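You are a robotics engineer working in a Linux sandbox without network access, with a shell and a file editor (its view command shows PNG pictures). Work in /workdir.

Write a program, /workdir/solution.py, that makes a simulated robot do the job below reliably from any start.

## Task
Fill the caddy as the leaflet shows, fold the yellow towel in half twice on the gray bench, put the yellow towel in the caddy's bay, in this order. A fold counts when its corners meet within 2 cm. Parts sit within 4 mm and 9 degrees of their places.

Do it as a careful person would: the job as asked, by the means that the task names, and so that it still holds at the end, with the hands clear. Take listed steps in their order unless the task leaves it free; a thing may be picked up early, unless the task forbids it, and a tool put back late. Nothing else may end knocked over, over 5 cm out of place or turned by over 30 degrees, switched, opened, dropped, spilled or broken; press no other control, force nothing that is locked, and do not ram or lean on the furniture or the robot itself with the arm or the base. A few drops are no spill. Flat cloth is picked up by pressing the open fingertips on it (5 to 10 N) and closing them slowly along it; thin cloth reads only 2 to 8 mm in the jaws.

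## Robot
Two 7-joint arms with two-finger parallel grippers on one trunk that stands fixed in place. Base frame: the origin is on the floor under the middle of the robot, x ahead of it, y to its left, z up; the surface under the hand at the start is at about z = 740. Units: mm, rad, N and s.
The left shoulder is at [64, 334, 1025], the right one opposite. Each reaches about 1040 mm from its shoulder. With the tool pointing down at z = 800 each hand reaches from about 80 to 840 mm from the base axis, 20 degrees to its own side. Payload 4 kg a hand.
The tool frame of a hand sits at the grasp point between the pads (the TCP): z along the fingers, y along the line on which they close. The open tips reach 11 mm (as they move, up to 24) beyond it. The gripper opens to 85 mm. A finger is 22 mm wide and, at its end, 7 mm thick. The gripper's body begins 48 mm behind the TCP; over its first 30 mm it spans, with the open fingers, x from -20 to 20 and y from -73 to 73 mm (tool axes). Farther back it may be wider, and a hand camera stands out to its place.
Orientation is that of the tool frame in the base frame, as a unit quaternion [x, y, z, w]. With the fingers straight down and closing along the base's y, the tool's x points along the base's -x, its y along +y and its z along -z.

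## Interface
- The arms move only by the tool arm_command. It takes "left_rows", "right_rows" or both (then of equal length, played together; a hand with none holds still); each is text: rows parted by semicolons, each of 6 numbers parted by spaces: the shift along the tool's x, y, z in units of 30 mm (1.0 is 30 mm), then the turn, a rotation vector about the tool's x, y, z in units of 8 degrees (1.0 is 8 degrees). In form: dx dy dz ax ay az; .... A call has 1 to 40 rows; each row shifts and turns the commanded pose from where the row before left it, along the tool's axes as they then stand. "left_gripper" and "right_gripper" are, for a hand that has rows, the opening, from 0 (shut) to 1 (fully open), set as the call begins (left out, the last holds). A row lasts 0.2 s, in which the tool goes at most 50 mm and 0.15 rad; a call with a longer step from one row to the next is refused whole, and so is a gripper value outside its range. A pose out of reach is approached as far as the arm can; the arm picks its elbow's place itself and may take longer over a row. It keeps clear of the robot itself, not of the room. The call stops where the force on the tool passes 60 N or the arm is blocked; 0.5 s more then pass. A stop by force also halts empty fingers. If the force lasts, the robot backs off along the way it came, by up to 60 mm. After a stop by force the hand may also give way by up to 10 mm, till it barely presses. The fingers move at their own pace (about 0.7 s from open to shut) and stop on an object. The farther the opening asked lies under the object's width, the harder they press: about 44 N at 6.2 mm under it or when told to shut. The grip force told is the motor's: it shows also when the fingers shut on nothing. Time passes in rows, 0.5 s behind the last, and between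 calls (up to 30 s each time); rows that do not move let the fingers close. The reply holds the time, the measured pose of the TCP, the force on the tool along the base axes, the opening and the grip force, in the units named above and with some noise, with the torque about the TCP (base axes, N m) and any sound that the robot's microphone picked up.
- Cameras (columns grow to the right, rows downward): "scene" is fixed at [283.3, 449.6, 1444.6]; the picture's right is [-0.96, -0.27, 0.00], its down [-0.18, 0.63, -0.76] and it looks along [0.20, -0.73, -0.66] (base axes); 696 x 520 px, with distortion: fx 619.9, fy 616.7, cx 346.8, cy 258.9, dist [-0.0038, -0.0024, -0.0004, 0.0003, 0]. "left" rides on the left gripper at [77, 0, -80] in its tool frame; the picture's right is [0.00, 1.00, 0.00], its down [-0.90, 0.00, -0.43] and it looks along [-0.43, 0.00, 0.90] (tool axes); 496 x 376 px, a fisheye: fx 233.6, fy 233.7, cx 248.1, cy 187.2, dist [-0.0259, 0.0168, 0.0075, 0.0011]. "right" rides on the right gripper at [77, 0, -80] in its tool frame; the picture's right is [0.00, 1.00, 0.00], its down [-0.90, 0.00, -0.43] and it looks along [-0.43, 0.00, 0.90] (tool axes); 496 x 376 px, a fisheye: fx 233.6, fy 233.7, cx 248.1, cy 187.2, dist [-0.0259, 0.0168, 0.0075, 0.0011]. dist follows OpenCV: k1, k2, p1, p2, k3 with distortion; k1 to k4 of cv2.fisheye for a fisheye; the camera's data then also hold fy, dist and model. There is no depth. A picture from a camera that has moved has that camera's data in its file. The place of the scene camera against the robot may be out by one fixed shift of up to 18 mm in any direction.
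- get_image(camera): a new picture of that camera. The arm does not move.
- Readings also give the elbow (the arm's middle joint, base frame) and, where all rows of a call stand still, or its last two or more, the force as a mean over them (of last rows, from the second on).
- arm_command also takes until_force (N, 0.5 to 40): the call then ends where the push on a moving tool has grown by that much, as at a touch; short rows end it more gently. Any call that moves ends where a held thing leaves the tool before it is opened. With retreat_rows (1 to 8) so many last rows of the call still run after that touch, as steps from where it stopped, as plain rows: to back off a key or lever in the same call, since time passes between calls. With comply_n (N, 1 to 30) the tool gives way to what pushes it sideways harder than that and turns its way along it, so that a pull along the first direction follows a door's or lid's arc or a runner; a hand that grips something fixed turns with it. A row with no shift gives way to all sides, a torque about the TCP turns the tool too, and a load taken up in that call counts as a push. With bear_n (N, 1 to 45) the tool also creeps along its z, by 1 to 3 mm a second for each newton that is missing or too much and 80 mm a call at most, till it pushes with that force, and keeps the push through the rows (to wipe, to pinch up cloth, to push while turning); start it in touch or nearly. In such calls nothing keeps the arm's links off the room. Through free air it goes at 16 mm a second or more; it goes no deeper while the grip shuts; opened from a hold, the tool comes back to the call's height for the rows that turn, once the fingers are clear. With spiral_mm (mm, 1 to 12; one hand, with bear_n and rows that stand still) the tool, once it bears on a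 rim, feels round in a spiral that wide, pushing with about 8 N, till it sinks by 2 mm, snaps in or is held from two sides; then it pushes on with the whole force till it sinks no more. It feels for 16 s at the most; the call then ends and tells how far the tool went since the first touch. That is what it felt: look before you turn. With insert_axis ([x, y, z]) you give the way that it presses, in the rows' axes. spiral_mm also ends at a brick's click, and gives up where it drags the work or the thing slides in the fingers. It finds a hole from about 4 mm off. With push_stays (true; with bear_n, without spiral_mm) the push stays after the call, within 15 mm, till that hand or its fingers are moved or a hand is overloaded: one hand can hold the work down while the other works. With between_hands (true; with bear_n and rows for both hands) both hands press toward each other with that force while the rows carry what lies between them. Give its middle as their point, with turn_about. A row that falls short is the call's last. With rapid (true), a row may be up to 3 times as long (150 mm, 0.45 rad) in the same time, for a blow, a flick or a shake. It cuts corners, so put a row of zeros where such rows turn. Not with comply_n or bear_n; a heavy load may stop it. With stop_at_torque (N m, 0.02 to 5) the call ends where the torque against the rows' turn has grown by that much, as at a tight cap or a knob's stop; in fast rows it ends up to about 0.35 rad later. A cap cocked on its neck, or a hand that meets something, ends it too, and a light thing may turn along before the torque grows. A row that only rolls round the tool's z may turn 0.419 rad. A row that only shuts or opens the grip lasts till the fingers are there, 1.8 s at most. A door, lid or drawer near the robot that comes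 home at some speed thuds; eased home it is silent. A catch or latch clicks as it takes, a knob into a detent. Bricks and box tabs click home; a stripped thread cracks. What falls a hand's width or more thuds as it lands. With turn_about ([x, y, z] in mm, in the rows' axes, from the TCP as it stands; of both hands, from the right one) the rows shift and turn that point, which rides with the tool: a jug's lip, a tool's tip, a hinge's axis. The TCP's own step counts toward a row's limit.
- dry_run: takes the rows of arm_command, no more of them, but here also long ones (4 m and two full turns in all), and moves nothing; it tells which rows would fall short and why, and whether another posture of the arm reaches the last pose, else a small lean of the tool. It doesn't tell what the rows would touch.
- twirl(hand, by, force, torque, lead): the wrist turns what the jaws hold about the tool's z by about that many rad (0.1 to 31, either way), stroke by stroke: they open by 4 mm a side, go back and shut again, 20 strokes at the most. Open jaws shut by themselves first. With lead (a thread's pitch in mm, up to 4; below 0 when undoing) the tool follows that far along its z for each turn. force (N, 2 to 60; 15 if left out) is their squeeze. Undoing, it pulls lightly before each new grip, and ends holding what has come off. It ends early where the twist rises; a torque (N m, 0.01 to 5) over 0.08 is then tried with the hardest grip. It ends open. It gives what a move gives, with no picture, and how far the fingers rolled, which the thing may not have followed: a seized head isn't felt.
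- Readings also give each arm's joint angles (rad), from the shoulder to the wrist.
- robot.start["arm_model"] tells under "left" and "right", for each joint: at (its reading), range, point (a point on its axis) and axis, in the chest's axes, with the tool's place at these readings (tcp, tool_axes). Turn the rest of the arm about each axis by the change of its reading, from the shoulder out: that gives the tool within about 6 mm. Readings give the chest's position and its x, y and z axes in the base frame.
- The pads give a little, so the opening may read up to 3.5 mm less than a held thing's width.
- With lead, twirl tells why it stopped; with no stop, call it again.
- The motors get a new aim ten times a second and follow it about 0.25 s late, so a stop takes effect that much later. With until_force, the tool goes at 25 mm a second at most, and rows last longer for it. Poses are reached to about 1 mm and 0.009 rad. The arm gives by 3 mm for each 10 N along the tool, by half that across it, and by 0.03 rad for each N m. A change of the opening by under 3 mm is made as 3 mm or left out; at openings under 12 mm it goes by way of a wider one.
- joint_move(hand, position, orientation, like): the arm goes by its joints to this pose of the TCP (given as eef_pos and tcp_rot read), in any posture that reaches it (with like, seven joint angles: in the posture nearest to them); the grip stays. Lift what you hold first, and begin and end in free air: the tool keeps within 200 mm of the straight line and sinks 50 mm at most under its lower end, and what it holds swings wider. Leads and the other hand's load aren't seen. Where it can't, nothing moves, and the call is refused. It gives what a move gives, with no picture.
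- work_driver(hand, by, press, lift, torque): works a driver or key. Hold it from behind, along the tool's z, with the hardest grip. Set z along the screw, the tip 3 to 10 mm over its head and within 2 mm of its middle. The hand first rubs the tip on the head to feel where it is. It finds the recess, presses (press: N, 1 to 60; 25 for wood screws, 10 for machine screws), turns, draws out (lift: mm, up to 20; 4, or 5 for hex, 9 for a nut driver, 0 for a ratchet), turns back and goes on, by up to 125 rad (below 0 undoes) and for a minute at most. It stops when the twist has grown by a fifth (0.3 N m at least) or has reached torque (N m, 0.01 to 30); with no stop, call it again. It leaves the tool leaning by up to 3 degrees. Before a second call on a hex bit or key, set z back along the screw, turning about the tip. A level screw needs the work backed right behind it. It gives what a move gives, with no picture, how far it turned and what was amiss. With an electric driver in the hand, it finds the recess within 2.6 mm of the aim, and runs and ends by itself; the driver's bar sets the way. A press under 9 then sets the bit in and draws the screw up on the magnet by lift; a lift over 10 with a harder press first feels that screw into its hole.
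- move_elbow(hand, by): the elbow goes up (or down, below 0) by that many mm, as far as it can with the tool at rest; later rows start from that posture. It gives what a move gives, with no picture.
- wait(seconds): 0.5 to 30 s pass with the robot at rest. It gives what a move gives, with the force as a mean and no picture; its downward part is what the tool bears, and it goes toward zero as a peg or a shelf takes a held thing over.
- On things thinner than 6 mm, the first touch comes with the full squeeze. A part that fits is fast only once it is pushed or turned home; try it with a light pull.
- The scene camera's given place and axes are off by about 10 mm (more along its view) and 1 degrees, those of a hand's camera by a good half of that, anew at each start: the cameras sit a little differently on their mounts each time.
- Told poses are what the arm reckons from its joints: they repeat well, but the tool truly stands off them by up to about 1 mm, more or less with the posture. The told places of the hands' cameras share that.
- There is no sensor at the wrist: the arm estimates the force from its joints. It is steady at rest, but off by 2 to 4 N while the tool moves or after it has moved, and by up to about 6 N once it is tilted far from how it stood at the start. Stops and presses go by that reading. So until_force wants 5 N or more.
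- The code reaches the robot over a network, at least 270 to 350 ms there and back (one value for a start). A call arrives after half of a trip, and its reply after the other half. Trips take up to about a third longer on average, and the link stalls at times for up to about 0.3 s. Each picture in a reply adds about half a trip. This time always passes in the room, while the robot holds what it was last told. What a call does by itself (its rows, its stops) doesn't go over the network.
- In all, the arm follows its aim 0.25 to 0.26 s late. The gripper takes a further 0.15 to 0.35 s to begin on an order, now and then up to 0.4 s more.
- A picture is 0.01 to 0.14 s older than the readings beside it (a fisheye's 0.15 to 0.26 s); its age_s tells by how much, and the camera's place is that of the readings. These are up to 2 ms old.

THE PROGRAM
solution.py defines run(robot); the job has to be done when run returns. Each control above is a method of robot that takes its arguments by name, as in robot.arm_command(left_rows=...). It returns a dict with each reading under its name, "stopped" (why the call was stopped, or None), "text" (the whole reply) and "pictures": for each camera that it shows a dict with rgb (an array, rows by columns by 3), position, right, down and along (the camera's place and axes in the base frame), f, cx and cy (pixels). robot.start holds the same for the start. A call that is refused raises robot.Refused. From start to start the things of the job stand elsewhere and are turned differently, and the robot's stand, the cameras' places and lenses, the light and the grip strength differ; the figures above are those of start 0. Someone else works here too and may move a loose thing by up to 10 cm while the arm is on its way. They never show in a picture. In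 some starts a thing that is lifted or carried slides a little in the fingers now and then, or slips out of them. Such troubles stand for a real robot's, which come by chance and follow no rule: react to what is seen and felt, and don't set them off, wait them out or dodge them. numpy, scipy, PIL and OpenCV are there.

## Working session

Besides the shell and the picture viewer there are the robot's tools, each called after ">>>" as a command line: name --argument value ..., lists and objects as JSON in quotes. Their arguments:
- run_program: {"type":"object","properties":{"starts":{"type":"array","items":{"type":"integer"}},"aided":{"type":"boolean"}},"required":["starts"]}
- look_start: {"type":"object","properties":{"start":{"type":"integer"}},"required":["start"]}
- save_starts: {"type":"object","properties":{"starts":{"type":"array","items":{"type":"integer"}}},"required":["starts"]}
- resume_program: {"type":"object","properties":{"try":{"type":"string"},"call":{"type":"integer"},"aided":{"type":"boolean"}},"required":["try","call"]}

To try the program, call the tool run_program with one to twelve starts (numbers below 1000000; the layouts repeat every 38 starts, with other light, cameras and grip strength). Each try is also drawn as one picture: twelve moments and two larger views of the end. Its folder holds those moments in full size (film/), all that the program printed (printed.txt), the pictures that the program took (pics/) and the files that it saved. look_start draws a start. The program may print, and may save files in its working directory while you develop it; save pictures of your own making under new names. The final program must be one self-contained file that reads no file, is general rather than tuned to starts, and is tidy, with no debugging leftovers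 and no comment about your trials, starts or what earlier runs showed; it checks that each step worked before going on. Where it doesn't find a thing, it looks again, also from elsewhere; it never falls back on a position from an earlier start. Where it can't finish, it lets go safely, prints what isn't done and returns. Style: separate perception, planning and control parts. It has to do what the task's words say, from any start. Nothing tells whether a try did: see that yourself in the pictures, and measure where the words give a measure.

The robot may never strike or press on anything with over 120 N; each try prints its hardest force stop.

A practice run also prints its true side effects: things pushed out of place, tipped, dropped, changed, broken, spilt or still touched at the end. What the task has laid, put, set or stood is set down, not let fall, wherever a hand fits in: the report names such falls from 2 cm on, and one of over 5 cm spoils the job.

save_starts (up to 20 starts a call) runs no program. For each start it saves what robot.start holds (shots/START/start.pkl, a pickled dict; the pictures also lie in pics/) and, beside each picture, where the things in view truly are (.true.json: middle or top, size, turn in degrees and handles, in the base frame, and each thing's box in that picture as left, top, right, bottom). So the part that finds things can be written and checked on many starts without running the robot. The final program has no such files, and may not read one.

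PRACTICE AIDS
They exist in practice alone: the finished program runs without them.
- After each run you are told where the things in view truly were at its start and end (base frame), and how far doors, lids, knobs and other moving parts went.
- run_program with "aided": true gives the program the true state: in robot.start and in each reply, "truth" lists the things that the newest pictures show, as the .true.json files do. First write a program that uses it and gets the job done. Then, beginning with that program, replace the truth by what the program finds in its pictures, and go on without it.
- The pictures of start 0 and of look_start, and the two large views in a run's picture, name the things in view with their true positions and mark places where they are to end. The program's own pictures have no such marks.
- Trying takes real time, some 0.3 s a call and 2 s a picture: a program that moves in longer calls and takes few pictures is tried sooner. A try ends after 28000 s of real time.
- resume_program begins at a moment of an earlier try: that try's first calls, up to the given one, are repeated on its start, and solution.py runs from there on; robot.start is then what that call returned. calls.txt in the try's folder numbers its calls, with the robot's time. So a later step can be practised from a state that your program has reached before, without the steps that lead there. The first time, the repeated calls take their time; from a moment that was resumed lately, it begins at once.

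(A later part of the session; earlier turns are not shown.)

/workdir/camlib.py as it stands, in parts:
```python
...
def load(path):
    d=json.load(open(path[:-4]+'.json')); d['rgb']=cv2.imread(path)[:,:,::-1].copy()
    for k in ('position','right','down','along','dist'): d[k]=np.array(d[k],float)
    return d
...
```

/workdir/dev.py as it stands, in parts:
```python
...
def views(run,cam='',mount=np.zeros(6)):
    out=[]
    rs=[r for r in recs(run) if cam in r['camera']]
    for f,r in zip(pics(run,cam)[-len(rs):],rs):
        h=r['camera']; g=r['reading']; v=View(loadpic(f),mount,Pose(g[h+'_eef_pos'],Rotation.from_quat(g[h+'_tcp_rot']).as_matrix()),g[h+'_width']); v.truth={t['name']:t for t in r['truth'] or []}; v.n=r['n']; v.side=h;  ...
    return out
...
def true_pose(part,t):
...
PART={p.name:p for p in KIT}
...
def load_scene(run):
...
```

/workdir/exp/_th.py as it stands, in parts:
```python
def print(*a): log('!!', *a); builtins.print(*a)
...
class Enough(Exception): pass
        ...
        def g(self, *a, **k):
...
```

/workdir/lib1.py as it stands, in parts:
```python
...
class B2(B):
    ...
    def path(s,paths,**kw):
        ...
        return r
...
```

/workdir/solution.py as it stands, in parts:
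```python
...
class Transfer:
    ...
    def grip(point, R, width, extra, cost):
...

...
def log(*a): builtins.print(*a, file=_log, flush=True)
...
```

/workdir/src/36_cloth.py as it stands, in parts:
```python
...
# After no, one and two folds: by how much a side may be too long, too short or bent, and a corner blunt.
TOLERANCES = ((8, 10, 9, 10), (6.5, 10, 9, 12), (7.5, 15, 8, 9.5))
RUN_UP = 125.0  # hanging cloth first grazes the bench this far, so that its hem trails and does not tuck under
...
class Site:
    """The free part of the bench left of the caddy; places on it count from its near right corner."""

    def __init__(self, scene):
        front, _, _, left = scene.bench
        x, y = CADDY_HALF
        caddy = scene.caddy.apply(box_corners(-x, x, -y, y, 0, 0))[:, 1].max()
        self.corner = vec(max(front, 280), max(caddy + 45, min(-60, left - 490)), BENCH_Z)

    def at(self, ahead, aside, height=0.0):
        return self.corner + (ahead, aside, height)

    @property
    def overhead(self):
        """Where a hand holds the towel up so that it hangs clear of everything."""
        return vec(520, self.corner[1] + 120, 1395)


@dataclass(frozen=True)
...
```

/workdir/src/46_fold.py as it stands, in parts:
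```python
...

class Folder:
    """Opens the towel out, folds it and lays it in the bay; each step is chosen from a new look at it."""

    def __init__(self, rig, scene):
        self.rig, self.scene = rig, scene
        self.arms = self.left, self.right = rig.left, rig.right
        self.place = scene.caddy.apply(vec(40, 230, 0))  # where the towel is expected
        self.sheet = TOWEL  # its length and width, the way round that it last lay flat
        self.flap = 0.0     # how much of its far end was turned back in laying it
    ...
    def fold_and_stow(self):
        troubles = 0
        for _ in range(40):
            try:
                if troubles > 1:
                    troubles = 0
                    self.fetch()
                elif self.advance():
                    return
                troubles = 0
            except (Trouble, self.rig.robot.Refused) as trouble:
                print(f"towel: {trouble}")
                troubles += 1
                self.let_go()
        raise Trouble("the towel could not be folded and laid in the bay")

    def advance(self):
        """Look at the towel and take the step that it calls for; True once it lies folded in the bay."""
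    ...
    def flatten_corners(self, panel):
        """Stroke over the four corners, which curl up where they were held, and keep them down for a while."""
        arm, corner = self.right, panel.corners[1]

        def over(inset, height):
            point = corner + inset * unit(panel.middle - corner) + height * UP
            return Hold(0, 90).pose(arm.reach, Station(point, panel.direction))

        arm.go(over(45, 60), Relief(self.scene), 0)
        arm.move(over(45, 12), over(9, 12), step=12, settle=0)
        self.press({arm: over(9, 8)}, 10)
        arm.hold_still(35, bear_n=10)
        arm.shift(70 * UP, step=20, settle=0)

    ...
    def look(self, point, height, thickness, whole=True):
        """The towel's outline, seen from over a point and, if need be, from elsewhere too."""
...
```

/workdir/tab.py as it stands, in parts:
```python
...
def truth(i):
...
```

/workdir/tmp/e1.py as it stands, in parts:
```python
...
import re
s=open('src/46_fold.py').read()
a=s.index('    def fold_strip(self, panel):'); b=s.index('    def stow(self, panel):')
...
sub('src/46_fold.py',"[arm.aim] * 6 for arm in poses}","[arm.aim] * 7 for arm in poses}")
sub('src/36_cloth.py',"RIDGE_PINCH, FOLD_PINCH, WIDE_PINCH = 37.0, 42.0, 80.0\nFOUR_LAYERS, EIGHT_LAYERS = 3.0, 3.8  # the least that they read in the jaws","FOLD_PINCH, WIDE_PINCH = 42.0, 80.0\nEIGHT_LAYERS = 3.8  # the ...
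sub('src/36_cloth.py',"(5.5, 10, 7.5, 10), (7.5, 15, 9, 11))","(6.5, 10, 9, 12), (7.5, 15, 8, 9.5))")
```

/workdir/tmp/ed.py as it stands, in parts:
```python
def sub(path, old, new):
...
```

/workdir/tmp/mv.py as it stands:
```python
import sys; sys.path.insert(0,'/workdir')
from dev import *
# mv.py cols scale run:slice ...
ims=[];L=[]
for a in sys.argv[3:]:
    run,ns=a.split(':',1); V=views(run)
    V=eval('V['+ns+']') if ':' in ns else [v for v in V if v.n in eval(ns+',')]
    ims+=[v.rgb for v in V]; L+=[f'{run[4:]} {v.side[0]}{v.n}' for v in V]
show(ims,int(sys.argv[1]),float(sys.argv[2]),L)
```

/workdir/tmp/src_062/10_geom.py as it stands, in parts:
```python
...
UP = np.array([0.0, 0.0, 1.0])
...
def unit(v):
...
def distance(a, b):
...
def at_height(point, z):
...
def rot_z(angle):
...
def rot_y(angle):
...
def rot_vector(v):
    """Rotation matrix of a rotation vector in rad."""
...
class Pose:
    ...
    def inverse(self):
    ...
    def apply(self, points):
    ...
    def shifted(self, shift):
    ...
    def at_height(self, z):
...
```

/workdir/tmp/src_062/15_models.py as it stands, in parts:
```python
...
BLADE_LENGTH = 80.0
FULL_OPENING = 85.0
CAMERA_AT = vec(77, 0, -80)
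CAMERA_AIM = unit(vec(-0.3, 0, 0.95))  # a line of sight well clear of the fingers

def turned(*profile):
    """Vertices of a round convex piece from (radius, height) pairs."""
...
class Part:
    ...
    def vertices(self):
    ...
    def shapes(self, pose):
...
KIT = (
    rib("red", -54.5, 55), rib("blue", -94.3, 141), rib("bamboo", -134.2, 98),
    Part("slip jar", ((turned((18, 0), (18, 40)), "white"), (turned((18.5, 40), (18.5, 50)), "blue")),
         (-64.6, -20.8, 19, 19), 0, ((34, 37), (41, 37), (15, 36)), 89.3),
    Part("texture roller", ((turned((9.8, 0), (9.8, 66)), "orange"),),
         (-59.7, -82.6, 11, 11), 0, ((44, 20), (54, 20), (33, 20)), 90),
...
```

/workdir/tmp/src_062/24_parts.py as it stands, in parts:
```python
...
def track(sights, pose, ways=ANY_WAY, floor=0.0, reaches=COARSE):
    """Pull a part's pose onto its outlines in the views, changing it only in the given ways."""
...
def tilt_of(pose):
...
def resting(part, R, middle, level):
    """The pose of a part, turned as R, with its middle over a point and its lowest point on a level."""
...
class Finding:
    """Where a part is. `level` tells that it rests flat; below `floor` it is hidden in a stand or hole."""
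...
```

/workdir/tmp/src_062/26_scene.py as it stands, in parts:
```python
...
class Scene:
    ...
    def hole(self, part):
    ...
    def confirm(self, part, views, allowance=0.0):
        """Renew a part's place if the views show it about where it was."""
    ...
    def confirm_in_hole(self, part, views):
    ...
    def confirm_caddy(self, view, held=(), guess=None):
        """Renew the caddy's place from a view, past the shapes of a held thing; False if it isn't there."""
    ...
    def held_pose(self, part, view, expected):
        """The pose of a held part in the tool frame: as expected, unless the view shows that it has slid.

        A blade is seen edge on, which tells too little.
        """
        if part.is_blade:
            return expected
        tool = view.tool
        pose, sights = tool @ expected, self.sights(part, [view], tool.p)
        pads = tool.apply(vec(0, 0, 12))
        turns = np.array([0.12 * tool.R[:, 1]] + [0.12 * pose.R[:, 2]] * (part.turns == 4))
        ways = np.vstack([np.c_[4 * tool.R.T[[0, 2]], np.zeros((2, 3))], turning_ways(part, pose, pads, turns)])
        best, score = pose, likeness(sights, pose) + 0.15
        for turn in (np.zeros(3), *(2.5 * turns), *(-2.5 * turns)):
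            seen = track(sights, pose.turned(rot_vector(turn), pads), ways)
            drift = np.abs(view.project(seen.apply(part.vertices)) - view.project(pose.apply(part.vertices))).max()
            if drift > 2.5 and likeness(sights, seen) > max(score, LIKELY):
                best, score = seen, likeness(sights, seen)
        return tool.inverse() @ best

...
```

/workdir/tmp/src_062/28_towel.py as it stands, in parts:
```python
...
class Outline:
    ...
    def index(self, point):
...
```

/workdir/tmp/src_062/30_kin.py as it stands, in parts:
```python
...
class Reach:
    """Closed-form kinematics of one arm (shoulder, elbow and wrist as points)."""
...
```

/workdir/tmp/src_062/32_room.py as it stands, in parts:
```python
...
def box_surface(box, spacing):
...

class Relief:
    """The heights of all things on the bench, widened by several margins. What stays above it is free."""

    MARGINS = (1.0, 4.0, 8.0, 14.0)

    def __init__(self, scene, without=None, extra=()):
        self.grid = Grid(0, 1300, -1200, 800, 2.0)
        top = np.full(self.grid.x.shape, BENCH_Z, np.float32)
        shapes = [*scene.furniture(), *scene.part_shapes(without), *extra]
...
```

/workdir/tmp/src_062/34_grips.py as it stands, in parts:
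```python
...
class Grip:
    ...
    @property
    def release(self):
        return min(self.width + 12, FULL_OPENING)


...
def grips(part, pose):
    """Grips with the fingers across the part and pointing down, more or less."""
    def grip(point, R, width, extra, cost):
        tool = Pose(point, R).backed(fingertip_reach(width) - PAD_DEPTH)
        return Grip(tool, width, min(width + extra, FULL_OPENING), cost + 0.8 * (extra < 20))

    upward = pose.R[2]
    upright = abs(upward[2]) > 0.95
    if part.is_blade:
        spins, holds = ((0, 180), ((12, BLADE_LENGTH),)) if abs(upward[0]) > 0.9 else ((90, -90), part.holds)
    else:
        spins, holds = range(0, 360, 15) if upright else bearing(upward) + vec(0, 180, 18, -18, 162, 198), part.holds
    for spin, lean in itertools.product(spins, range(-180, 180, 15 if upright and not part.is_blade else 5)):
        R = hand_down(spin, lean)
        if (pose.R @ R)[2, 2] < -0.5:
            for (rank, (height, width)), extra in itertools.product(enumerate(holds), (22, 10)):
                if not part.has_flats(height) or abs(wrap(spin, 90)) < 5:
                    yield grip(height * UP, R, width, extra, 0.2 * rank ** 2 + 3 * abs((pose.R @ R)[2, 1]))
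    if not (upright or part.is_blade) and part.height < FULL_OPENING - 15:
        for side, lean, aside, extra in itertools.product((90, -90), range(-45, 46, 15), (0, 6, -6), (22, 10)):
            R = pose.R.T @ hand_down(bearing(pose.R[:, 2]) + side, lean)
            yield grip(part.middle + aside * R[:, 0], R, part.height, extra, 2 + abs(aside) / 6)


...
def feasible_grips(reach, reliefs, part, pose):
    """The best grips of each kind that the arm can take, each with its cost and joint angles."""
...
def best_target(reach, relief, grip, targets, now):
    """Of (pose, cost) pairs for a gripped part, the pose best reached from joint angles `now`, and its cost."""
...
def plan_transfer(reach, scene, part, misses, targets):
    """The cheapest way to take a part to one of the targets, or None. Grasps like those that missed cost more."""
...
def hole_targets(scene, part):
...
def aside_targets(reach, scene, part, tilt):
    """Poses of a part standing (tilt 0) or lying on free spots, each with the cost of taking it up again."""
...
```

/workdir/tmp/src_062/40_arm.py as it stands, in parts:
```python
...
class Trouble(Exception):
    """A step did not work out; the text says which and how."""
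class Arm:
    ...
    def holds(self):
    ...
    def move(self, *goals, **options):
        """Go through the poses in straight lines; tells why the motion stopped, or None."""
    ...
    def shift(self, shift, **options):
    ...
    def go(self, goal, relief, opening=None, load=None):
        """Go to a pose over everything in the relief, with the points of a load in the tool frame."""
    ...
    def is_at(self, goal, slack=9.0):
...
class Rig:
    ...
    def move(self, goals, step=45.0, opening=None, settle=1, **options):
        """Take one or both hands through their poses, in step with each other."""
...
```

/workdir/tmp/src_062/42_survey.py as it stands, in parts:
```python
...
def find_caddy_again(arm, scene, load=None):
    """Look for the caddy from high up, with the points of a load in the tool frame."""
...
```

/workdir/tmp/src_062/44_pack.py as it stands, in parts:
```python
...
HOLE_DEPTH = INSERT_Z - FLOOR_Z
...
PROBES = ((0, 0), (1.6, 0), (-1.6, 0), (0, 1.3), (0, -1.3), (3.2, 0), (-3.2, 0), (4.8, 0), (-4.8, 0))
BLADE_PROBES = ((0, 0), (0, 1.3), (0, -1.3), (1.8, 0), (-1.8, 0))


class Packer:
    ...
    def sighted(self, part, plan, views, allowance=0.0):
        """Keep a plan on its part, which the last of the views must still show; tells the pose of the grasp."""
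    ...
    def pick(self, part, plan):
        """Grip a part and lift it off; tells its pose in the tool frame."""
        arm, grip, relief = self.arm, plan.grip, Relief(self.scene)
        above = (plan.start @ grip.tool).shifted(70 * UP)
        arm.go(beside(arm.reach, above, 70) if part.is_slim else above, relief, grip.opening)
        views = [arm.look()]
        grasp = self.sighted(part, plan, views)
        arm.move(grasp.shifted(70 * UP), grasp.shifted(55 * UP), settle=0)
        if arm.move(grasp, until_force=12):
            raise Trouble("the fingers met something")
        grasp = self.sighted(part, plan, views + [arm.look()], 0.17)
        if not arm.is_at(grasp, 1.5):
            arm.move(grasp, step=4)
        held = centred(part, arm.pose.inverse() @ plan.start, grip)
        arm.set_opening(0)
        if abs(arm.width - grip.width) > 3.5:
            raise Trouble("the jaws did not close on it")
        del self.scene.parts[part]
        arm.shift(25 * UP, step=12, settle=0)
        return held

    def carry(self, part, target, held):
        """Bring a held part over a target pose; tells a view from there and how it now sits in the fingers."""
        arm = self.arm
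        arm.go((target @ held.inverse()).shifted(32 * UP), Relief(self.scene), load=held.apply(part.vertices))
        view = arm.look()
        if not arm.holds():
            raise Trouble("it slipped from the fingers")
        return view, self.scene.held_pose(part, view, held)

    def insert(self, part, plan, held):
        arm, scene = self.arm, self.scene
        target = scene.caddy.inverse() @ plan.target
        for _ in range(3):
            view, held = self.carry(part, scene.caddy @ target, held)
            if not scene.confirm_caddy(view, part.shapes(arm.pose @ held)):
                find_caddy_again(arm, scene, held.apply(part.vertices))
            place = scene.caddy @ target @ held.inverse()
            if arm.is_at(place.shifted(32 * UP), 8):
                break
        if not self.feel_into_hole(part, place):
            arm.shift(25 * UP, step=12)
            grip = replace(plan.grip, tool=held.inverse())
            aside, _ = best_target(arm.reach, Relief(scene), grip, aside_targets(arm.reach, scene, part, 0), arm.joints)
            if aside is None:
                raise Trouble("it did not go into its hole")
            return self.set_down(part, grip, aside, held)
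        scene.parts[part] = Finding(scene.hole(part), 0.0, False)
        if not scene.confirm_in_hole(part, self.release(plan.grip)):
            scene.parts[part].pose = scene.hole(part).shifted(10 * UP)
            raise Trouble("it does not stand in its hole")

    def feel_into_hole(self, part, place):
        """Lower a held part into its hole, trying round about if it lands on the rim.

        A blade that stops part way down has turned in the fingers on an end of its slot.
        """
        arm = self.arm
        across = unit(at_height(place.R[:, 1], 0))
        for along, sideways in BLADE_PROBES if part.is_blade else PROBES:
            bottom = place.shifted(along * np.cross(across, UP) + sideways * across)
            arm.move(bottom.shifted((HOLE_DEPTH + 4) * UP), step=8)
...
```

```bash
cd /workdir; cat > tmp/ly.py <<'E'
exec(open('dev.py').read())
import types
sc,m=load_scene('063_start97')
st=pickle.load(open('shots/21/start.pkl','rb'))
reach=Reach(st['arm_model']['right'],np.array(st['chest position'],float))
print(sc.bench, sc.caddy.p, sc.caddy.yaw, sc.board.p, sc.board.yaw)
part=PART['bamboo rib']
for p in KIT:
    if p is not part and p.is_blade: sc.parts[p]=Finding(sc.hole(p),0,False)
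for spot in ([562,-420,749],[520,-585,740],[420,-300,740]):
  for yaw in range(0,360,60):
    spot=np.array(spot,float)
    pose=resting(part,rot_z(yaw)@rot_y(90),spot,spot[2])
    sc.parts[part]=Finding(pose,0.6,True)
    rel=Relief(sc,without=part),Relief(sc)
    fg=feasible_grips(reach,rel,part,pose)
    a=plan_transfer(reach,sc,part,[],hole_targets(sc,part))
    b=plan_transfer(reach,sc,part,[],aside_targets(reach,sc,part,0))
    print(spot,yaw,len(fg),[round(np.degrees(np.arcsin((pose@g.tool).R[2,0]))) for c,g,q in fg[:60:6]],a and round(a.cost,1),b and round(b.cost,1))
E
time python3 tmp/ly.py; grep -n "PLAN\|^!!\|> seek\|> confirm " runs/063_start97/log.txt | tail -42 | cut -c1-170
```

```text
(np.float64(386.0), np.float64(1166.0), np.float64(-810.0), np.float64(570.0)) [ 596. -116.  740.] 12.0 [ 586.  -434.7  740. ] -0.2680860480458995
[ 562. -420.  749.] 0 40 [0, -20, -10, 35, 25, -20, -15] None None
[ 562. -420.  749.] 60 72 [0, -5, -20, 0, -30, 5, 15, 20, 35, 30] None None
[ 562. -420.  749.] 120 54 [0, 15, 0, 10, 0, -10, 5, -45, -40] None None
[ 562. -420.  749.] 180 40 [0, -20, 10, -25, 45, 30, 50] None None
[ 562. -420.  749.] 240 60 [0, -5, -20, -5, 10, 5, -35, 25, -35, 40] None None
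[ 562. -420.  749.] 300 66 [0, 15, -25, -20, -15, -5, -15, 25, 25, 35] None None
[ 520. -585.  740.] 0 62 [10, -5, -15, -5, -30, -30, 45, 25, -5, 15] None None
[ 520. -585.  740.] 60 60 [0, -10, 15, -25, -5, -10, -35, 20, 25, -40] None None
[ 520. -585.  740.] 120 56 [0, -20, 10, -15, -5, -25, 5, 25, 20, -35] None None
[ 520. -585.  740.] 180 62 [10, 5, -15, 15, 35, -25, 50, 0, 45, 55] None None
[ 520. -585.  740.] 240 64 [0, -10, 15, -25, -5, 30, -15, -20, 25, 40] None None
[ 520. -585.  740.] 300 56 [0, -20, -30, -20, 15, 25, 5, 0, 20, 20] None None
[ 420. -300.  740.] 0 28 [-10, -5, 5, 10, -10] None None
[ 420. -300.  740.] 60 48 [-10, 5, 10, 0, 20, 30, 30, 15] None None
[ 420. -300.  740.] 120 46 [-10, 5, -15, -25, 0, 15, 25, 35] None None
[ 420. -300.  740.] 180 0 [] None None
[ 420. -300.  740.] 240 56 [-5, -30, -15, -5, -10, -25, 25, -15, -45, -40] None None
[ 420. -300.  740.] 300 42 [-15, 0, -20, -30, -15, 15, 20] None None
197:> confirm bamboo rib True 0.67 err[-0.3 -0.3  0.2] tilt 0.0/0 yaw 0.3
220:> confirm bamboo rib False 0.00 err[-14.   19.   24.2] tilt 0.0/90 yaw -2.0
221:!! bamboo rib: it is not as it was set down
230:> seek bamboo rib False None
233:> seek bamboo rib False None
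236:> seek bamboo rib False None
239:> seek bamboo rib True 0.44 err[1.  0.6 0. ] tilt 90.0/90 yaw -0.4
246:> seek bamboo rib True 0.45 err[0.6 0.1 0. ] tilt 90.0/90 yaw -0.5
247:>> PLAN bamboo rib 5.3 [ 568.3 -425.4  766.3] -58/20 -> [ 520.  -584.1  757.3] -90/20 85.0
250:> confirm bamboo rib True 0.42 err[ 0.2 -0.4  0. ] tilt 90.0/90 yaw -0.9
254:> confirm bamboo rib True 0.31 err[-0.1  0.   0. ] tilt 90.0/90 yaw 0.4
255:> confirm bamboo rib True 0.37 err[-0.  -0.1  0. ] tilt 90.0/90 yaw 0.3
269:> confirm bamboo rib True 0.70 err[-0.2 -0.1  0. ] tilt 90.0/90 yaw 0.3
270:>> PLAN bamboo rib 3.2 [ 519.7 -585.8  754.3] -90/-0 -> [ 554.4 -406.8  763.3] -60/-0 85.0
273:> confirm bamboo rib True 0.42 err[1.7 1.  0. ] tilt 90.0/90 yaw 1.7
277:> confirm bamboo rib True 0.46 err[-0.2  2.8  0. ] tilt 90.0/90 yaw 0.9
278:> confirm bamboo rib True 0.48 err[-0.2 -0.3  0. ] tilt 90.0/90 yaw -0.1
293:> confirm bamboo rib True 0.31 err[-0.4  1.   0. ] tilt 90.0/90 yaw 0.2
294:>> PLAN bamboo rib 3.2 [ 553.9 -405.8  763.3] -60/0 -> [ 554.4 -406.8  763.3] -60/0 85.0
297:> confirm bamboo rib False 0.31 err[-0.4  1.   0. ] tilt 90.0/90 yaw 0.2
298:!! bamboo rib: it is not where it was
307:> seek bamboo rib True 0.46 err[0.3 0.2 0. ] tilt 90.0/90 yaw -0.3
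308:>> PLAN bamboo rib 4.1 [ 554.8 -406.5  763.3] 120/0 -> [ 581.2 -695.6  754.3] -30/0 85.0
311:> confirm bamboo rib False 0.46 err[0.3 0.2 0. ] tilt 90.0/90 yaw -0.3
312:!! bamboo rib: it is not where it was
321:> seek bamboo rib True 0.49 err[0.6 0.7 0. ] tilt 90.0/90 yaw -0.5
322:>> PLAN bamboo rib 6.2 [ 555.1 -406.1  763.3] -61/0 -> [ 554.4 -406.8  763.3] -60/0 85.0
325:> confirm bamboo rib False 0.49 err[0.6 0.7 0. ] tilt 90.0/90 yaw -0.5
326:!! bamboo rib: it is not where it was
335:> seek bamboo rib True 0.47 err[0.3 0.4 0. ] tilt 90.0/90 yaw -0.8
336:>> PLAN bamboo rib 6.8 [ 555.2 -406.9  766.7] -61/-25 -> [ 520.  -585.5  757.7] -90/-25 85.0
339:> confirm bamboo rib True 0.39 err[-0.   0.2  0. ] tilt 90.0/90 yaw -1.9
343:> confirm bamboo rib True 0.33 err[-0.9  0.4  0. ] tilt 90.0/90 yaw 0.5
344:> confirm bamboo rib True 0.36 err[-0.6  0.5  0. ] tilt 90.0/90 yaw -0.4
358:> confirm bamboo rib True 0.40 err[-0.1  3.5  0. ] tilt 90.0/90 yaw -0.0
359:>> PLAN bamboo rib 3.2 [ 520.3 -582.2  754.3] -88/-0 -> [ 554.4 -406.8  763.3] -60/-0 85.0
362:> confirm bamboo rib True 0.41 err[1.7 0.8 0. ] tilt 90.0/90 yaw 1.2
366:> confirm bamboo rib True 0.41 err[-0.2  2.7  0. ] tilt 90.0/90 yaw 1.0
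367:> confirm bamboo rib True 0.47 err[0.3 0.1 0. ] tilt 90.0/90 yaw -1.0
381:> confirm bamboo rib True 0.32 err[-0.9  0.8  0. ] tilt 90.0/90 yaw -0.4
382:!! Not done: filling the caddy and folding the towel and laying it in the bay (the bamboo rib could not be set in its hole).
385:!! END spread 303 t525.7
real	0m8.563s
user	0m8.488s
sys	0m0.225s
```

```bash
cd /workdir; cp -r src tmp/src_063; cat > tmp/e64.py <<'E'
import sys; sys.path.insert(0,'tmp')
from ed import sub
sub('src/36_cloth.py','(7.5, 15, 8, 9.5))','(7.5, 15, 9, 11.8))')
sub('src/34_grips.py','((12, BLADE_LENGTH),)','((19, BLADE_LENGTH),)')
sub('src/15_models.py','''    @property
    def middle(self):''','''    @property
    def bounds(self):
        return np.c_[self.vertices.min(axis=0), self.vertices.max(axis=0)].ravel()

    @property
    def middle(self):''')
sub('src/15_models.py','''FULL_OPENING = 85.0
''','''FULL_OPENING = 85.0
LONGEST_SLIDE = 25.0  # how far a part may slide down in the fingers and still be held
''')
sub('src/32_room.py','''class Relief:''','''def load_points(part, held, tool):
    """Points on a held part in the tool frame, and on where it would hang after sliding down in the fingers."""
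    points = held.apply(box_surface(part.bounds, 12))
    return np.vstack([points, points - LONGEST_SLIDE * tool.R[2]])


class Relief:''')
sub('src/26_scene.py','''        for turn in (np.zeros(3), *(2.5 * turns), *(-2.5 * turns)):
            seen = track(sights, pose.turned(rot_vector(turn), pads), ways)
''','''        guesses = [pose.shifted(-slide * UP) for slide in np.linspace(0, LONGEST_SLIDE, 4)]
        for guess in guesses + [pose.turned(rot_vector(turn), pads) for turn in (*(2.5 * turns), *(-2.5 * turns))]:
            seen = track(sights, guess, ways)
''')
s=open('src/44_pack.py').read()
a=s.index('    def carry(self'); b=s.index('    def release(self')
s=s[:a]+'''    def carry(self, part, target, held):
        """Bring a held part over a target pose; tells a view from there and how it now sits in the fingers."""
        arm, above = self.arm, (target @ held.inverse()).shifted(HOVER * UP)
        arm.go(above, Relief(self.scene), load=load_points(part, held, above))
        view = arm.look()
        if not arm.holds():
            raise Trouble("it slipped from the fingers")
        return view, self.scene.held_pose(part, view, held)

    def insert(self, part, plan, held):
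        arm, scene = self.arm, self.scene
        target = scene.caddy.inverse() @ plan.target
        for _ in range(3):
            view, held = self.carry(part, scene.caddy @ target, held)
            if not scene.confirm_caddy(view, part.shapes(arm.pose @ held)):
                find_caddy_again(arm, scene, load_points(part, held, arm.pose))
            place = scene.caddy @ target @ held.inverse()
            if distance(arm.pose.p[:2], place.p[:2]) < 8 and arm.is_at(place.shifted(HOVER * UP), LONGEST_SLIDE + 5):
                break
        entered, short = self.feel_into_hole(part, place)
        if part.is_blade:  # one that was taken square stops short only because it has slid down in the fingers
            entered = short < 2.5 or tilt_of(plan.start) < 3
        if not entered:
            return self.set_aside(part, replace(plan.grip, tool=held.inverse()), held)
        scene.parts[part] = Finding(scene.hole(part), 0.0, False)
        if not scene.confirm_in_hole(part, self.release(plan.grip)):
            scene.parts[part].pose = scene.hole(part).shifted(10 * UP)
            raise Trouble("it does not stand in its hole")

    def feel_into_hole(self, part, place):
        """Lower a held part, trying round about if it lands on the rim; tells if it went in, and how far short it is."""
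        arm, first = self.arm, None
        across = unit(at_height(place.R[:, 1], 0))
        for along, sideways in BLADE_PROBES if part.is_blade else PROBES:
            bottom = place.shifted(along * np.cross(across, UP) + sideways * across)
            if first is not None:
                arm.shift(5 * UP, settle=0)
            arm.move(bottom.at_height(arm.aim.p[2]), step=8)
            for force in (8, 14):
                arm.move(bottom.shifted(-3 * UP), until_force=force)
                short = arm.pose.p[2] - bottom.p[2]
                if short < 2.5 or abs(short - HOLE_DEPTH) < 3:
                    break
            if not arm.holds():
                raise Trouble("it slipped from the fingers")
            first = short if first is None else first
            if short < max(first, HOLE_DEPTH) - 4:
                return True, short
        return False, short

    def set_aside(self, part, grip, held):
        """Stand a part that does not go in on a free spot, from where it can be taken square."""
        arm, scene = self.arm, self.scene
        arm.shift(25 * UP, step=12)
        spot, _ = best_target(arm.reach, Relief(scene), grip, aside_targets(arm.reach, scene, part, 0), arm.joints)
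        if spot is None:
            raise Trouble("it did not go into its hole")
        self.set_down(part, grip, spot, held)

    def set_down(self, part, grip, target, held):
        arm = self.arm
        _, held = self.carry(part, target, held)
        place = target @ held.inverse()
        arm.move(place.at_height(arm.aim.p[2]), step=10)
        for force in (7, 14):
            arm.move(place.shifted(-8 * UP), until_force=force)
            if arm.pose.p[2] < place.p[2] + 3 and not part.is_blade:
                break
        self.scene.parts[part] = Finding(target, 0.0, True, inspected=True)
        if not self.scene.confirm(part, self.release(grip)):
            raise Trouble("it is not as it was set down")

'''+s[b:]
s=s.replace('''(1.8, 0), (-1.8, 0))
''','''(1.8, 0), (-1.8, 0), (0, 0))
HOVER = HOLE_DEPTH + LONGEST_SLIDE + 6  # how far over its place a part is looked at before it is lowered
''')
s=s.replace('''        grasp = self.sighted(part, plan, views)
''','''        grasp = self.sighted(part, plan, views, 0.1 * (tilt_of(plan.start) > 45 and self.scene.parts[part].likeness < 0.5))
''') if False else s
open('src/44_pack.py','w').write(s)
E
python3 tmp/e64.py; python3 tmp/ly.py; grep "FILLED\|STEP\|END" runs/063_start76/log.txt; grep -o "#[0-9]* arm_c t[0-9.]* r[0-9]*" runs/063_start76/log.txt | awk 'NR%25==0'; sed -n 1,12p runs/063_start76/calls.txt | cut -c1-250; ls runs/063_start76; grep -h "> confirm bamboo\|> seek bamboo" runs/063_start97/log.txt | head -3
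```

```text
(np.float64(386.0), np.float64(1166.0), np.float64(-810.0), np.float64(570.0)) [ 596. -116.  740.] 12.0 [ 586.  -434.7  740. ] -0.2680860480458995
[ 562. -420.  749.] 0 40 [0, -20, -10, 35, 20, -20, -15] None 6.2
[ 562. -420.  749.] 60 72 [0, -5, -20, 0, -30, 30, 25, 20, 35, 30] None 6.9
[ 562. -420.  749.] 120 66 [0, 0, 5, 25, -5, 5, -45, -45, -30, 15] None 8.8
[ 562. -420.  749.] 180 42 [0, -20, 10, -25, -35, 40, -20] None 9.7
[ 562. -420.  749.] 240 72 [0, -5, 20, -25, -30, -35, -25, 35, 50, -30] None 8.6
[ 562. -420.  749.] 300 66 [0, 15, -25, -20, -15, -5, -15, 25, -45, 30] None 6.7
[ 520. -585.  740.] 0 60 [10, -5, -15, 20, -30, -30, -35, 15, 30, 50] None 6.2
[ 520. -585.  740.] 60 60 [0, -10, 15, -25, -5, -10, -35, 20, 25, -40] None 6.3
[ 520. -585.  740.] 120 56 [0, -20, 10, -15, 45, 50, 5, 25, 20, -35] None 7.7
[ 520. -585.  740.] 180 60 [10, 15, 35, -10, -30, -30, -20, -35, 45, 30] None 7.9
[ 520. -585.  740.] 240 64 [0, -10, 15, -25, -5, 30, -15, -20, 25, 40] None 6.5
[ 520. -585.  740.] 300 58 [0, -20, -30, -20, -5, 25, 20, 45, 30, 30] None 6.1
[ 420. -300.  740.] 0 28 [-10, -10, -40, 5, 15] None 10.9
[ 420. -300.  740.] 60 54 [-25, -30, -20, 5, 10, -20, 10, -20, -35] None 7.0
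[ 420. -300.  740.] 120 46 [-10, 5, -5, 5, 0, -5, -15, 30] None None
[ 420. -300.  740.] 180 0 [] None None
[ 420. -300.  740.] 240 56 [-10, -30, -20, -5, -10, 20, 10, -40, -30, -45] None 8.5
[ 420. -300.  740.] 300 42 [-15, -30, -20, 0, -15, 15, 20] None 8.4
!! FILLED #223 t404.9
!! STEP open_out #226 t411.6
!! STEP lay_anew #275 t533.9
!! STEP lay_anew #290 t575.2
!! STEP fold_sheet #307 t620.5
!! STEP fold_strip #320 t656.2
!! STEP stow #341 t722.5
!! END spread 19 t776.5
#40 arm_c t85.7 r116
#73 arm_c t144.9 r205
#109 arm_c t201.8 r274
#149 arm_c t280.6 r379
#186 arm_c t346.1 r456
#222 arm_c t404.9 r540
#255 arm_c t477.1 r734
#283 arm_c t556.3 r961
#310 arm_c t627.1 r1154
#338 arm_c t710.6 r1395
1 5.8 s arm_command
2 11.9 s arm_command
3 12.2 s get_image
4 15.1 s arm_command
5 15.4 s get_image
6 18.2 s arm_command
7 18.6 s get_image
8 21.4 s arm_command
9 21.9 s get_image
10 27.6 s arm_command
11 28.0 s get_image
12 32.0 s arm_command
calls.txt
film
film.png
log.txt
pics
printed.txt
rec.pkl
scene.pkl
solution.py
trace.pkl
> confirm bamboo rib True 0.53 err[0.5 0.3 0.2] tilt 0.0/0 yaw -0.1
> confirm bamboo rib True 0.46 err[ 2.6 -1.1  0.2] tilt 0.0/0 yaw -0.1
> confirm bamboo rib True 0.47 err[ 2.6 -1.1  0.2] tilt 0.0/0 yaw -0.1
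```

```bash
cd /workdir; cat > tmp/tr.py <<'E'
import pickle,sys,numpy as np
np.set_printoptions(precision=1,suppress=True,linewidth=200)
for run,a,b in (('063_start76',326,362),('063_start85',299,331)):
    T=pickle.load(open(f'runs/{run}/trace.pkl','rb')); print(run)
    for t in T:
        if a<=t['n']<=b: print(t['n'],t['t'],np.round(t['right'][0]).astype(int),t['right'][2],np.round(t['C']-[0,0,740]).astype(int).tolist())
E
python3 tmp/tr.py; python3 tmp/mv.py 3 1.0 063_start76:335,361 063_start85:308,330 063_start64:352
```

```text
063_start76
326 677.7 [525  22 767] 2.9 [[340, 70, 1], [342, 76, 11], [584, 210, 1], [584, 205, 1]]
327 678.8 [523  21 769] 2.9 [[337, 67, 1], [339, 73, 11], [584, 210, 1], [584, 205, 1]]
328 687.8 [511   2 769] 2.9 [[354, 137, 4], [360, 141, 16], [363, 144, 1], [357, 136, 2]]
329 690.5 [511   2 770] 16.1 [[354, 137, 3], [359, 140, 16], [363, 144, 1], [357, 136, 2]]
330 692.8 [529  -6 860] 16.1 [[354, 137, 3], [359, 140, 16], [363, 144, 1], [357, 136, 2]]
331 695.9 [528  -6 859] 16.1 [[354, 137, 3], [359, 140, 16], [363, 144, 1], [357, 136, 2]]
332 698.4 [ 515 -139  948] 16.1 [[354, 137, 3], [359, 140, 16], [363, 144, 1], [357, 136, 2]]
334 704.4 [420  10 917] 85.1 [[354, 137, 3], [359, 140, 16], [363, 144, 1], [357, 136, 2]]
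336 707.0 [388 111 823] 0.0 [[354, 137, 3], [359, 140, 16], [363, 144, 1], [357, 136, 2]]
337 709.3 [361 135 776] 0.0 [[346, 148, 1], [347, 154, 7], [363, 146, 1], [357, 138, 1]]
338 710.6 [361 135 772] 0.0 [[347, 148, 1], [347, 154, 9], [363, 146, 1], [357, 138, 1]]
339 712.9 [362 136 768] 0.0 [[347, 150, 1], [347, 154, 9], [363, 146, 0], [357, 139, 1]]
340 720.8 [362 136 768] 0.0 [[347, 150, 1], [347, 154, 9], [363, 146, 0], [357, 139, 1]]
341 722.5 [361 136 834] 0.0 [[347, 149, 1], [348, 155, 8], [363, 146, 1], [357, 138, 1]]
342 724.4 [459  71 828] 80.1 [[347, 149, 1], [348, 155, 8], [363, 146, 1], [357, 138, 1]]
343 725.4 [458  71 806] 80.1 [[347, 149, 1], [348, 155, 8], [363, 146, 1], [357, 138, 1]]
344 728.3 [459  71 761] 80.1 [[347, 149, 1], [348, 155, 9], [363, 146, 1], [357, 138, 1]]
345 730.5 [459  71 756] 80.7 [[347, 149, 1], [348, 154, 9], [363, 146, 1], [357, 138, 1]]
346 735.7 [425  71 768] 10.8 [[346, 149, 1], [346, 153, 11], [363, 146, 1], [356, 138, 1]]
347 737.2 [429  71 768] 18.5 [[340, 149, 1], [340, 153, 10], [357, 146, 1], [351, 139, 1]]
348 739.5 [429  71 769] 11.7 [[340, 148, 1], [341, 152, 9], [358, 146, 1], [352, 138, 1]]
349 740.8 [423  71 768] 11.7 [[340, 148, 1], [341, 152, 9], [358, 146, 1], [352, 138, 1]]
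350 741.9 [422  70 775] 11.7 [[341, 148, 1], [342, 152, 9], [358, 146, 1], [352, 138, 1]]
351 750.8 [ 586 -197  780] 5.5 [[664, -119, 9], [666, -121, 18], [656, -133, 7], [653, -134, 8]]
352 752.5 [ 586 -206  780] 5.5 [[665, -117, 10], [666, -119, 19], [657, -130, 7], [654, -131, 8]]
353 754.0 [ 587 -206  777] 5.5 [[665, -116, 9], [667, -119, 19], [657, -130, 7], [654, -130, 8]]
354 756.3 [ 587 -205  777] 5.5 [[665, -116, 9], [667, -119, 19], [657, -129, 7], [654, -130, 8]]
355 758.2 [ 586 -205  775] 80.1 [[666, -117, 9], [667, -120, 19], [658, -130, 7], [654, -131, 8]]
356 760.7 [ 586 -239  766] 80.7 [[665, -117, 10], [667, -122, 19], [658, -130, 7], [654, -131, 8]]
357 762.4 [ 586 -238  846] 80.1 [[665, -117, 9], [667, -122, 19], [658, -130, 7], [654, -131, 8]]
358 764.6 [ 470 -214  947] 80.1 [[665, -117, 9], [667, -122, 19], [658, -130, 7], [654, -131, 8]]
360 768.2 [ 575 -258  918] 84.7 [[665, -117, 9], [667, -122, 19], [658, -130, 7], [654, -131, 8]]
362 772.6 [ 575 -258  918] 84.7 [[665, -117, 9], [667, -122, 19], [658, -130, 7], [654, -131, 8]]
063_start85
299 658.4 [525  35 766] 3.3 [[566, 226, 3], [340, 94, 2], [342, 97, 3], [567, 226, 7]]
300 660.1 [524  32 769] 3.3 [[567, 224, 3], [339, 96, 2], [341, 98, 3], [568, 225, 7]]
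301 668.2 [511  12 768] 3.6 [[366, 159, 2], [365, 162, 7], [372, 164, 6], [375, 159, 1]]
302 670.0 [511  11 769] 16.5 [[366, 159, 2], [365, 162, 6], [371, 164, 6], [375, 159, 1]]
303 672.3 [528   4 859] 16.5 [[366, 159, 2], [365, 162, 6], [371, 164, 6], [375, 159, 1]]
304 675.6 [528   4 859] 16.5 [[366, 159, 2], [365, 162, 6], [371, 164, 6], [375, 159, 1]]
305 678.1 [ 499 -147  948] 16.5 [[366, 159, 2], [365, 162, 6], [371, 164, 6], [375, 159, 1]]
307 684.0 [426  25 917] 85.2 [[366, 159, 2], [365, 162, 6], [371, 164, 6], [375, 159, 1]]
309 687.0 [396 130 824] 0.0 [[366, 159, 2], [365, 162, 6], [371, 164, 6], [375, 159, 1]]
310 689.3 [371 156 776] 0.0 [[366, 159, 2], [365, 162, 6], [371, 164, 6], [375, 159, 1]]
311 690.5 [371 156 772] 0.0 [[366, 159, 2], [365, 162, 5], [371, 164, 6], [375, 159, 1]]
312 692.9 [371 156 767] 0.0 [[366, 159, 0], [364, 162, 1], [371, 165, 2], [375, 159, 0]]
313 700.8 [371 156 767] 0.0 [[366, 159, 0], [364, 162, 1], [371, 165, 2], [375, 159, 0]]
314 702.5 [371 156 833] 0.0 [[366, 159, 2], [364, 162, 6], [371, 164, 6], [375, 159, 1]]
315 704.4 [460  86 827] 80.4 [[366, 159, 2], [364, 162, 6], [371, 164, 6], [375, 159, 1]]
316 705.7 [460  86 806] 80.1 [[366, 159, 2], [364, 162, 6], [371, 164, 6], [375, 159, 1]]
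317 708.5 [460  85 760] 80.4 [[366, 159, 2], [365, 162, 6], [371, 164, 6], [375, 159, 1]]
318 710.9 [462  86 756] 81.6 [[366, 159, 2], [365, 162, 6], [372, 165, 6], [375, 159, 1]]
319 715.6 [426  87 768] 9.9 [[360, 165, 2], [359, 167, 8], [366, 160, 7], [369, 164, 1]]
320 716.8 [422  85 775] 9.6 [[355, 164, 2], [354, 166, 7], [361, 159, 7], [365, 164, 1]]
321 725.5 [ 570 -203  780] 7.2 [[623, -107, 8], [624, -106, 14], [626, -121, 12], [624, -113, 7]]
322 727.2 [ 571 -202  775] 7.2 [[623, -105, 8], [624, -104, 14], [626, -119, 12], [624, -112, 7]]
323 729.5 [ 572 -202  775] 7.2 [[623, -105, 8], [624, -104, 14], [626, -118, 12], [625, -111, 7]]
324 731.6 [ 571 -202  773] 80.4 [[623, -105, 8], [624, -104, 14], [628, -118, 12], [625, -111, 7]]
325 734.1 [ 578 -233  764] 81.9 [[623, -105, 8], [624, -104, 14], [629, -119, 11], [625, -111, 7]]
326 735.9 [ 577 -233  842] 80.4 [[623, -105, 8], [624, -104, 14], [629, -119, 11], [625, -111, 7]]
327 738.0 [ 457 -224  947] 80.4 [[623, -105, 8], [624, -104, 14], [629, -119, 11], [625, -111, 7]]
329 741.9 [ 560 -259  917] 85.2 [[623, -105, 8], [624, -104, 14], [629, -119, 11], [625, -111, 7]]
331 746.3 [ 559 -259  917] 85.2 [[623, -105, 8], [624, -104, 14], [629, -119, 11], [625, -111, 7]]
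```

View /workdir/tmp/m.png

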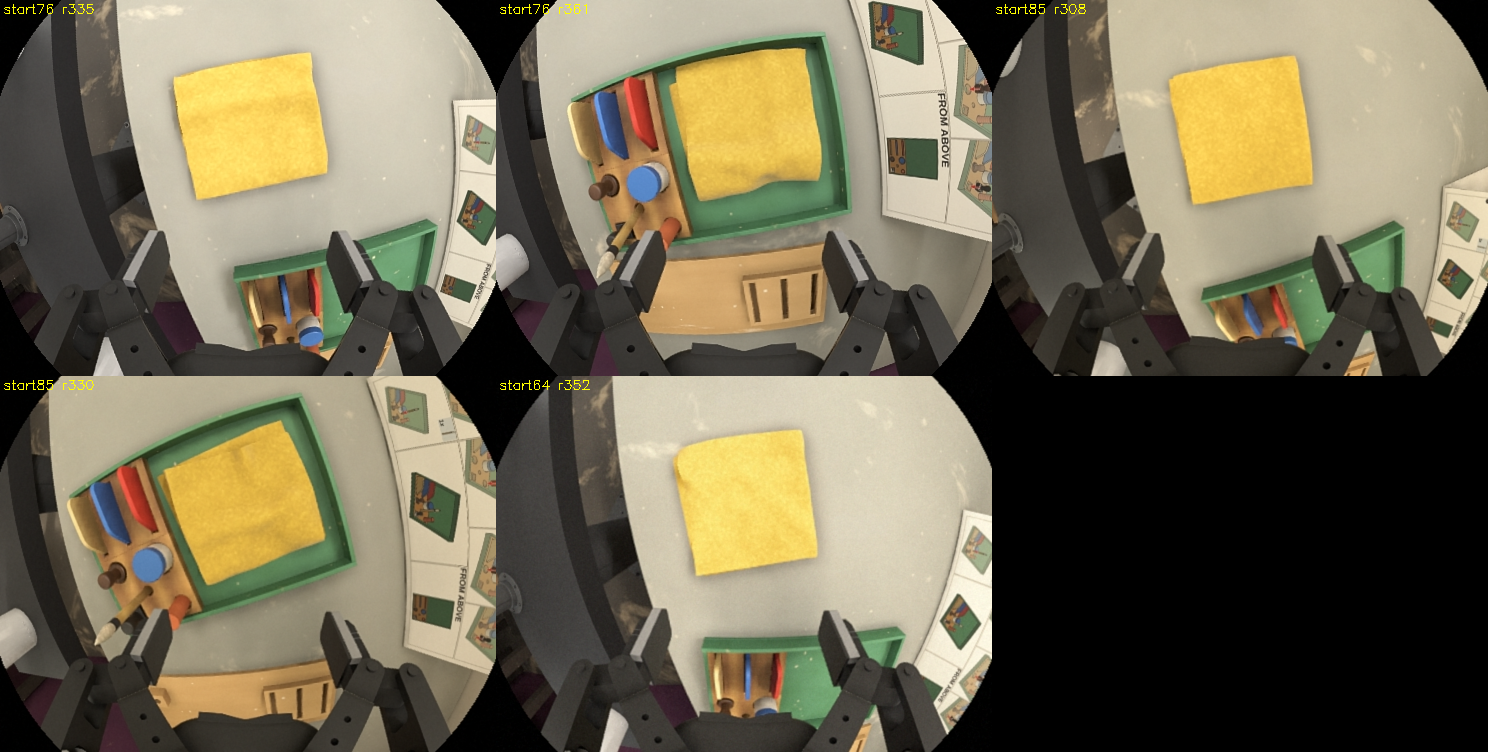

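```bash
cd /workdir; cat > tmp/e65.py <<'E'
import sys; sys.path.insert(0,'tmp')
from ed import sub
sub('src/46_fold.py','''        """Stroke over the four corners, which curl up where they were held, and keep them down for a while."""''','''        """Come down slantwise on the four corners, which curl up where they were held, and keep them down a while."""''')
sub('src/46_fold.py','''        arm.go(over(45, 60), Relief(self.scene), 0)
        arm.move(over(45, 12), over(9, 12), step=12, settle=0)
''','''        arm.go(over(34, 60), Relief(self.scene), 0)
        arm.move(over(34, 25), step=12, settle=0)
''')
sub('src/46_fold.py','for _ in range(40):','for _ in range(MOST_STEPS):')
sub('src/46_fold.py','''class Folder:''','''MOST_STEPS = 18


class Folder:''')
sub('src/46_fold.py','''        raise Trouble("the towel could not be folded and laid in the bay")

''','''        raise Trouble("the towel could not be folded and laid in the bay")

''')
sub('src/44_pack.py','''        grasp = self.sighted(part, plan, views)
''','''        found_there_again = any(distance(miss.p, (plan.start @ grip.tool).p) < 30 for miss in self.misses)
        grasp = self.sighted(part, plan, views, 0.12 * found_there_again)
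''')
s=open('src/46_fold.py').read()
open('src/46_fold.py','w').write(s.rstrip('\n')+'\n\n\n')
E
python3 tmp/e65.py; ./build.sh; python3 -m pyflakes solution.py 2>&1 | head; awk 'length>120' solution.py | head; cat src/00_head.py; cat > tmp/hp.py <<'E'
exec(open('dev.py').read())
import time
run='063_start76'; sc,m=load_scene(run); vs={v.n:v for v in views(run,'right',m)}
L=open(f'runs/{run}/log.txt').read().split('\n'); last=None; part=None
for l in L:
    mm=re.match(r'#(\d+) img',l)
    if mm: last=int(mm[1])
    if l.startswith('>> PLAN'): part=PART[' '.join(l.split()[2:4])]
    if l.startswith('> held') and not part.is_blade:
        v=vs[last]; t=v.truth.get(part.name)
        if not t: continue
        P=true_pose(part,t)
        for s in (0,12,22):
            t0=time.time(); exp=v.tool.inverse()@P.shifted(s*UP); r=v.tool@sc.held_pose(part,v,exp)
            print(part.name,s,r.p-P.p,round(tilt_of(r),1),f'{time.time()-t0:.1f}s', len(load_points(part,exp,v.tool)))
E
python3 tmp/hp.py
```

```text
2849 solution.py
python3.13: No module named pyflakes
        """Poses in its hole besides the upright one: a blade may ride on an end of its slot, a stick lean on the rim."""
    return [Station(point, bank=bank) for point, bank in zip(np.linspace(start, end, count), np.linspace(*banks, count))][1:]
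    for dx, dy in ((40, 450), (40, 220), (250, 220), (440, 220), (440, 470), (250, 450), (250, 700), (40, 700), (250, 930)):
        """Lower a held part, trying round about if it lands on the rim; tells if it went in, and how far short it is."""
"""Fill the caddy, fold the yellow towel twice on the bench and lay it in the caddy's bay."""
import itertools
from dataclasses import dataclass, replace
from functools import lru_cache, partial

import cv2
import numpy as np
from scipy import ndimage
from scipy.optimize import least_squares, minimize
from scipy.spatial.transform import Rotation

slip jar 0 [ 0. -0.  0.] 0.0 0.2s 228
slip jar 12 [-0.  -0.4 -0. ] 0.5 0.1s 228
slip jar 22 [-0.  -0.3  0.1] 0.5 0.1s 228
texture roller 0 [0. 0. 0.] 0.0 0.1s 116
texture roller 12 [-0.1  2.8 -0.1] 0.4 0.0s 116
texture roller 22 [ 0.  0. 22.] 0.0 0.0s 116
round stamp 0 [ 0.  0. -0.] 0.0 0.2s 160
round stamp 12 [-0.1 -0.1  0. ] 0.6 0.1s 160
round stamp 22 [-0.3 -1.2 -1.7] 1.5 0.1s 160
square stamp 0 [0. 0. 0.] 0.0 0.2s 100
square stamp 12 [ 0.5  0.  -0.4] 4.0 0.1s 100
square stamp 22 [ 0.7  0.  -0.2] 3.9 0.1s 100
slip brush 0 [ 0. -0. -0.] 0.0 0.2s 104
slip brush 12 [ 0. -0. 12.] 0.0 0.1s 104
slip brush 22 [ 0. -0. 22.] 0.0 0.1s 104
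```

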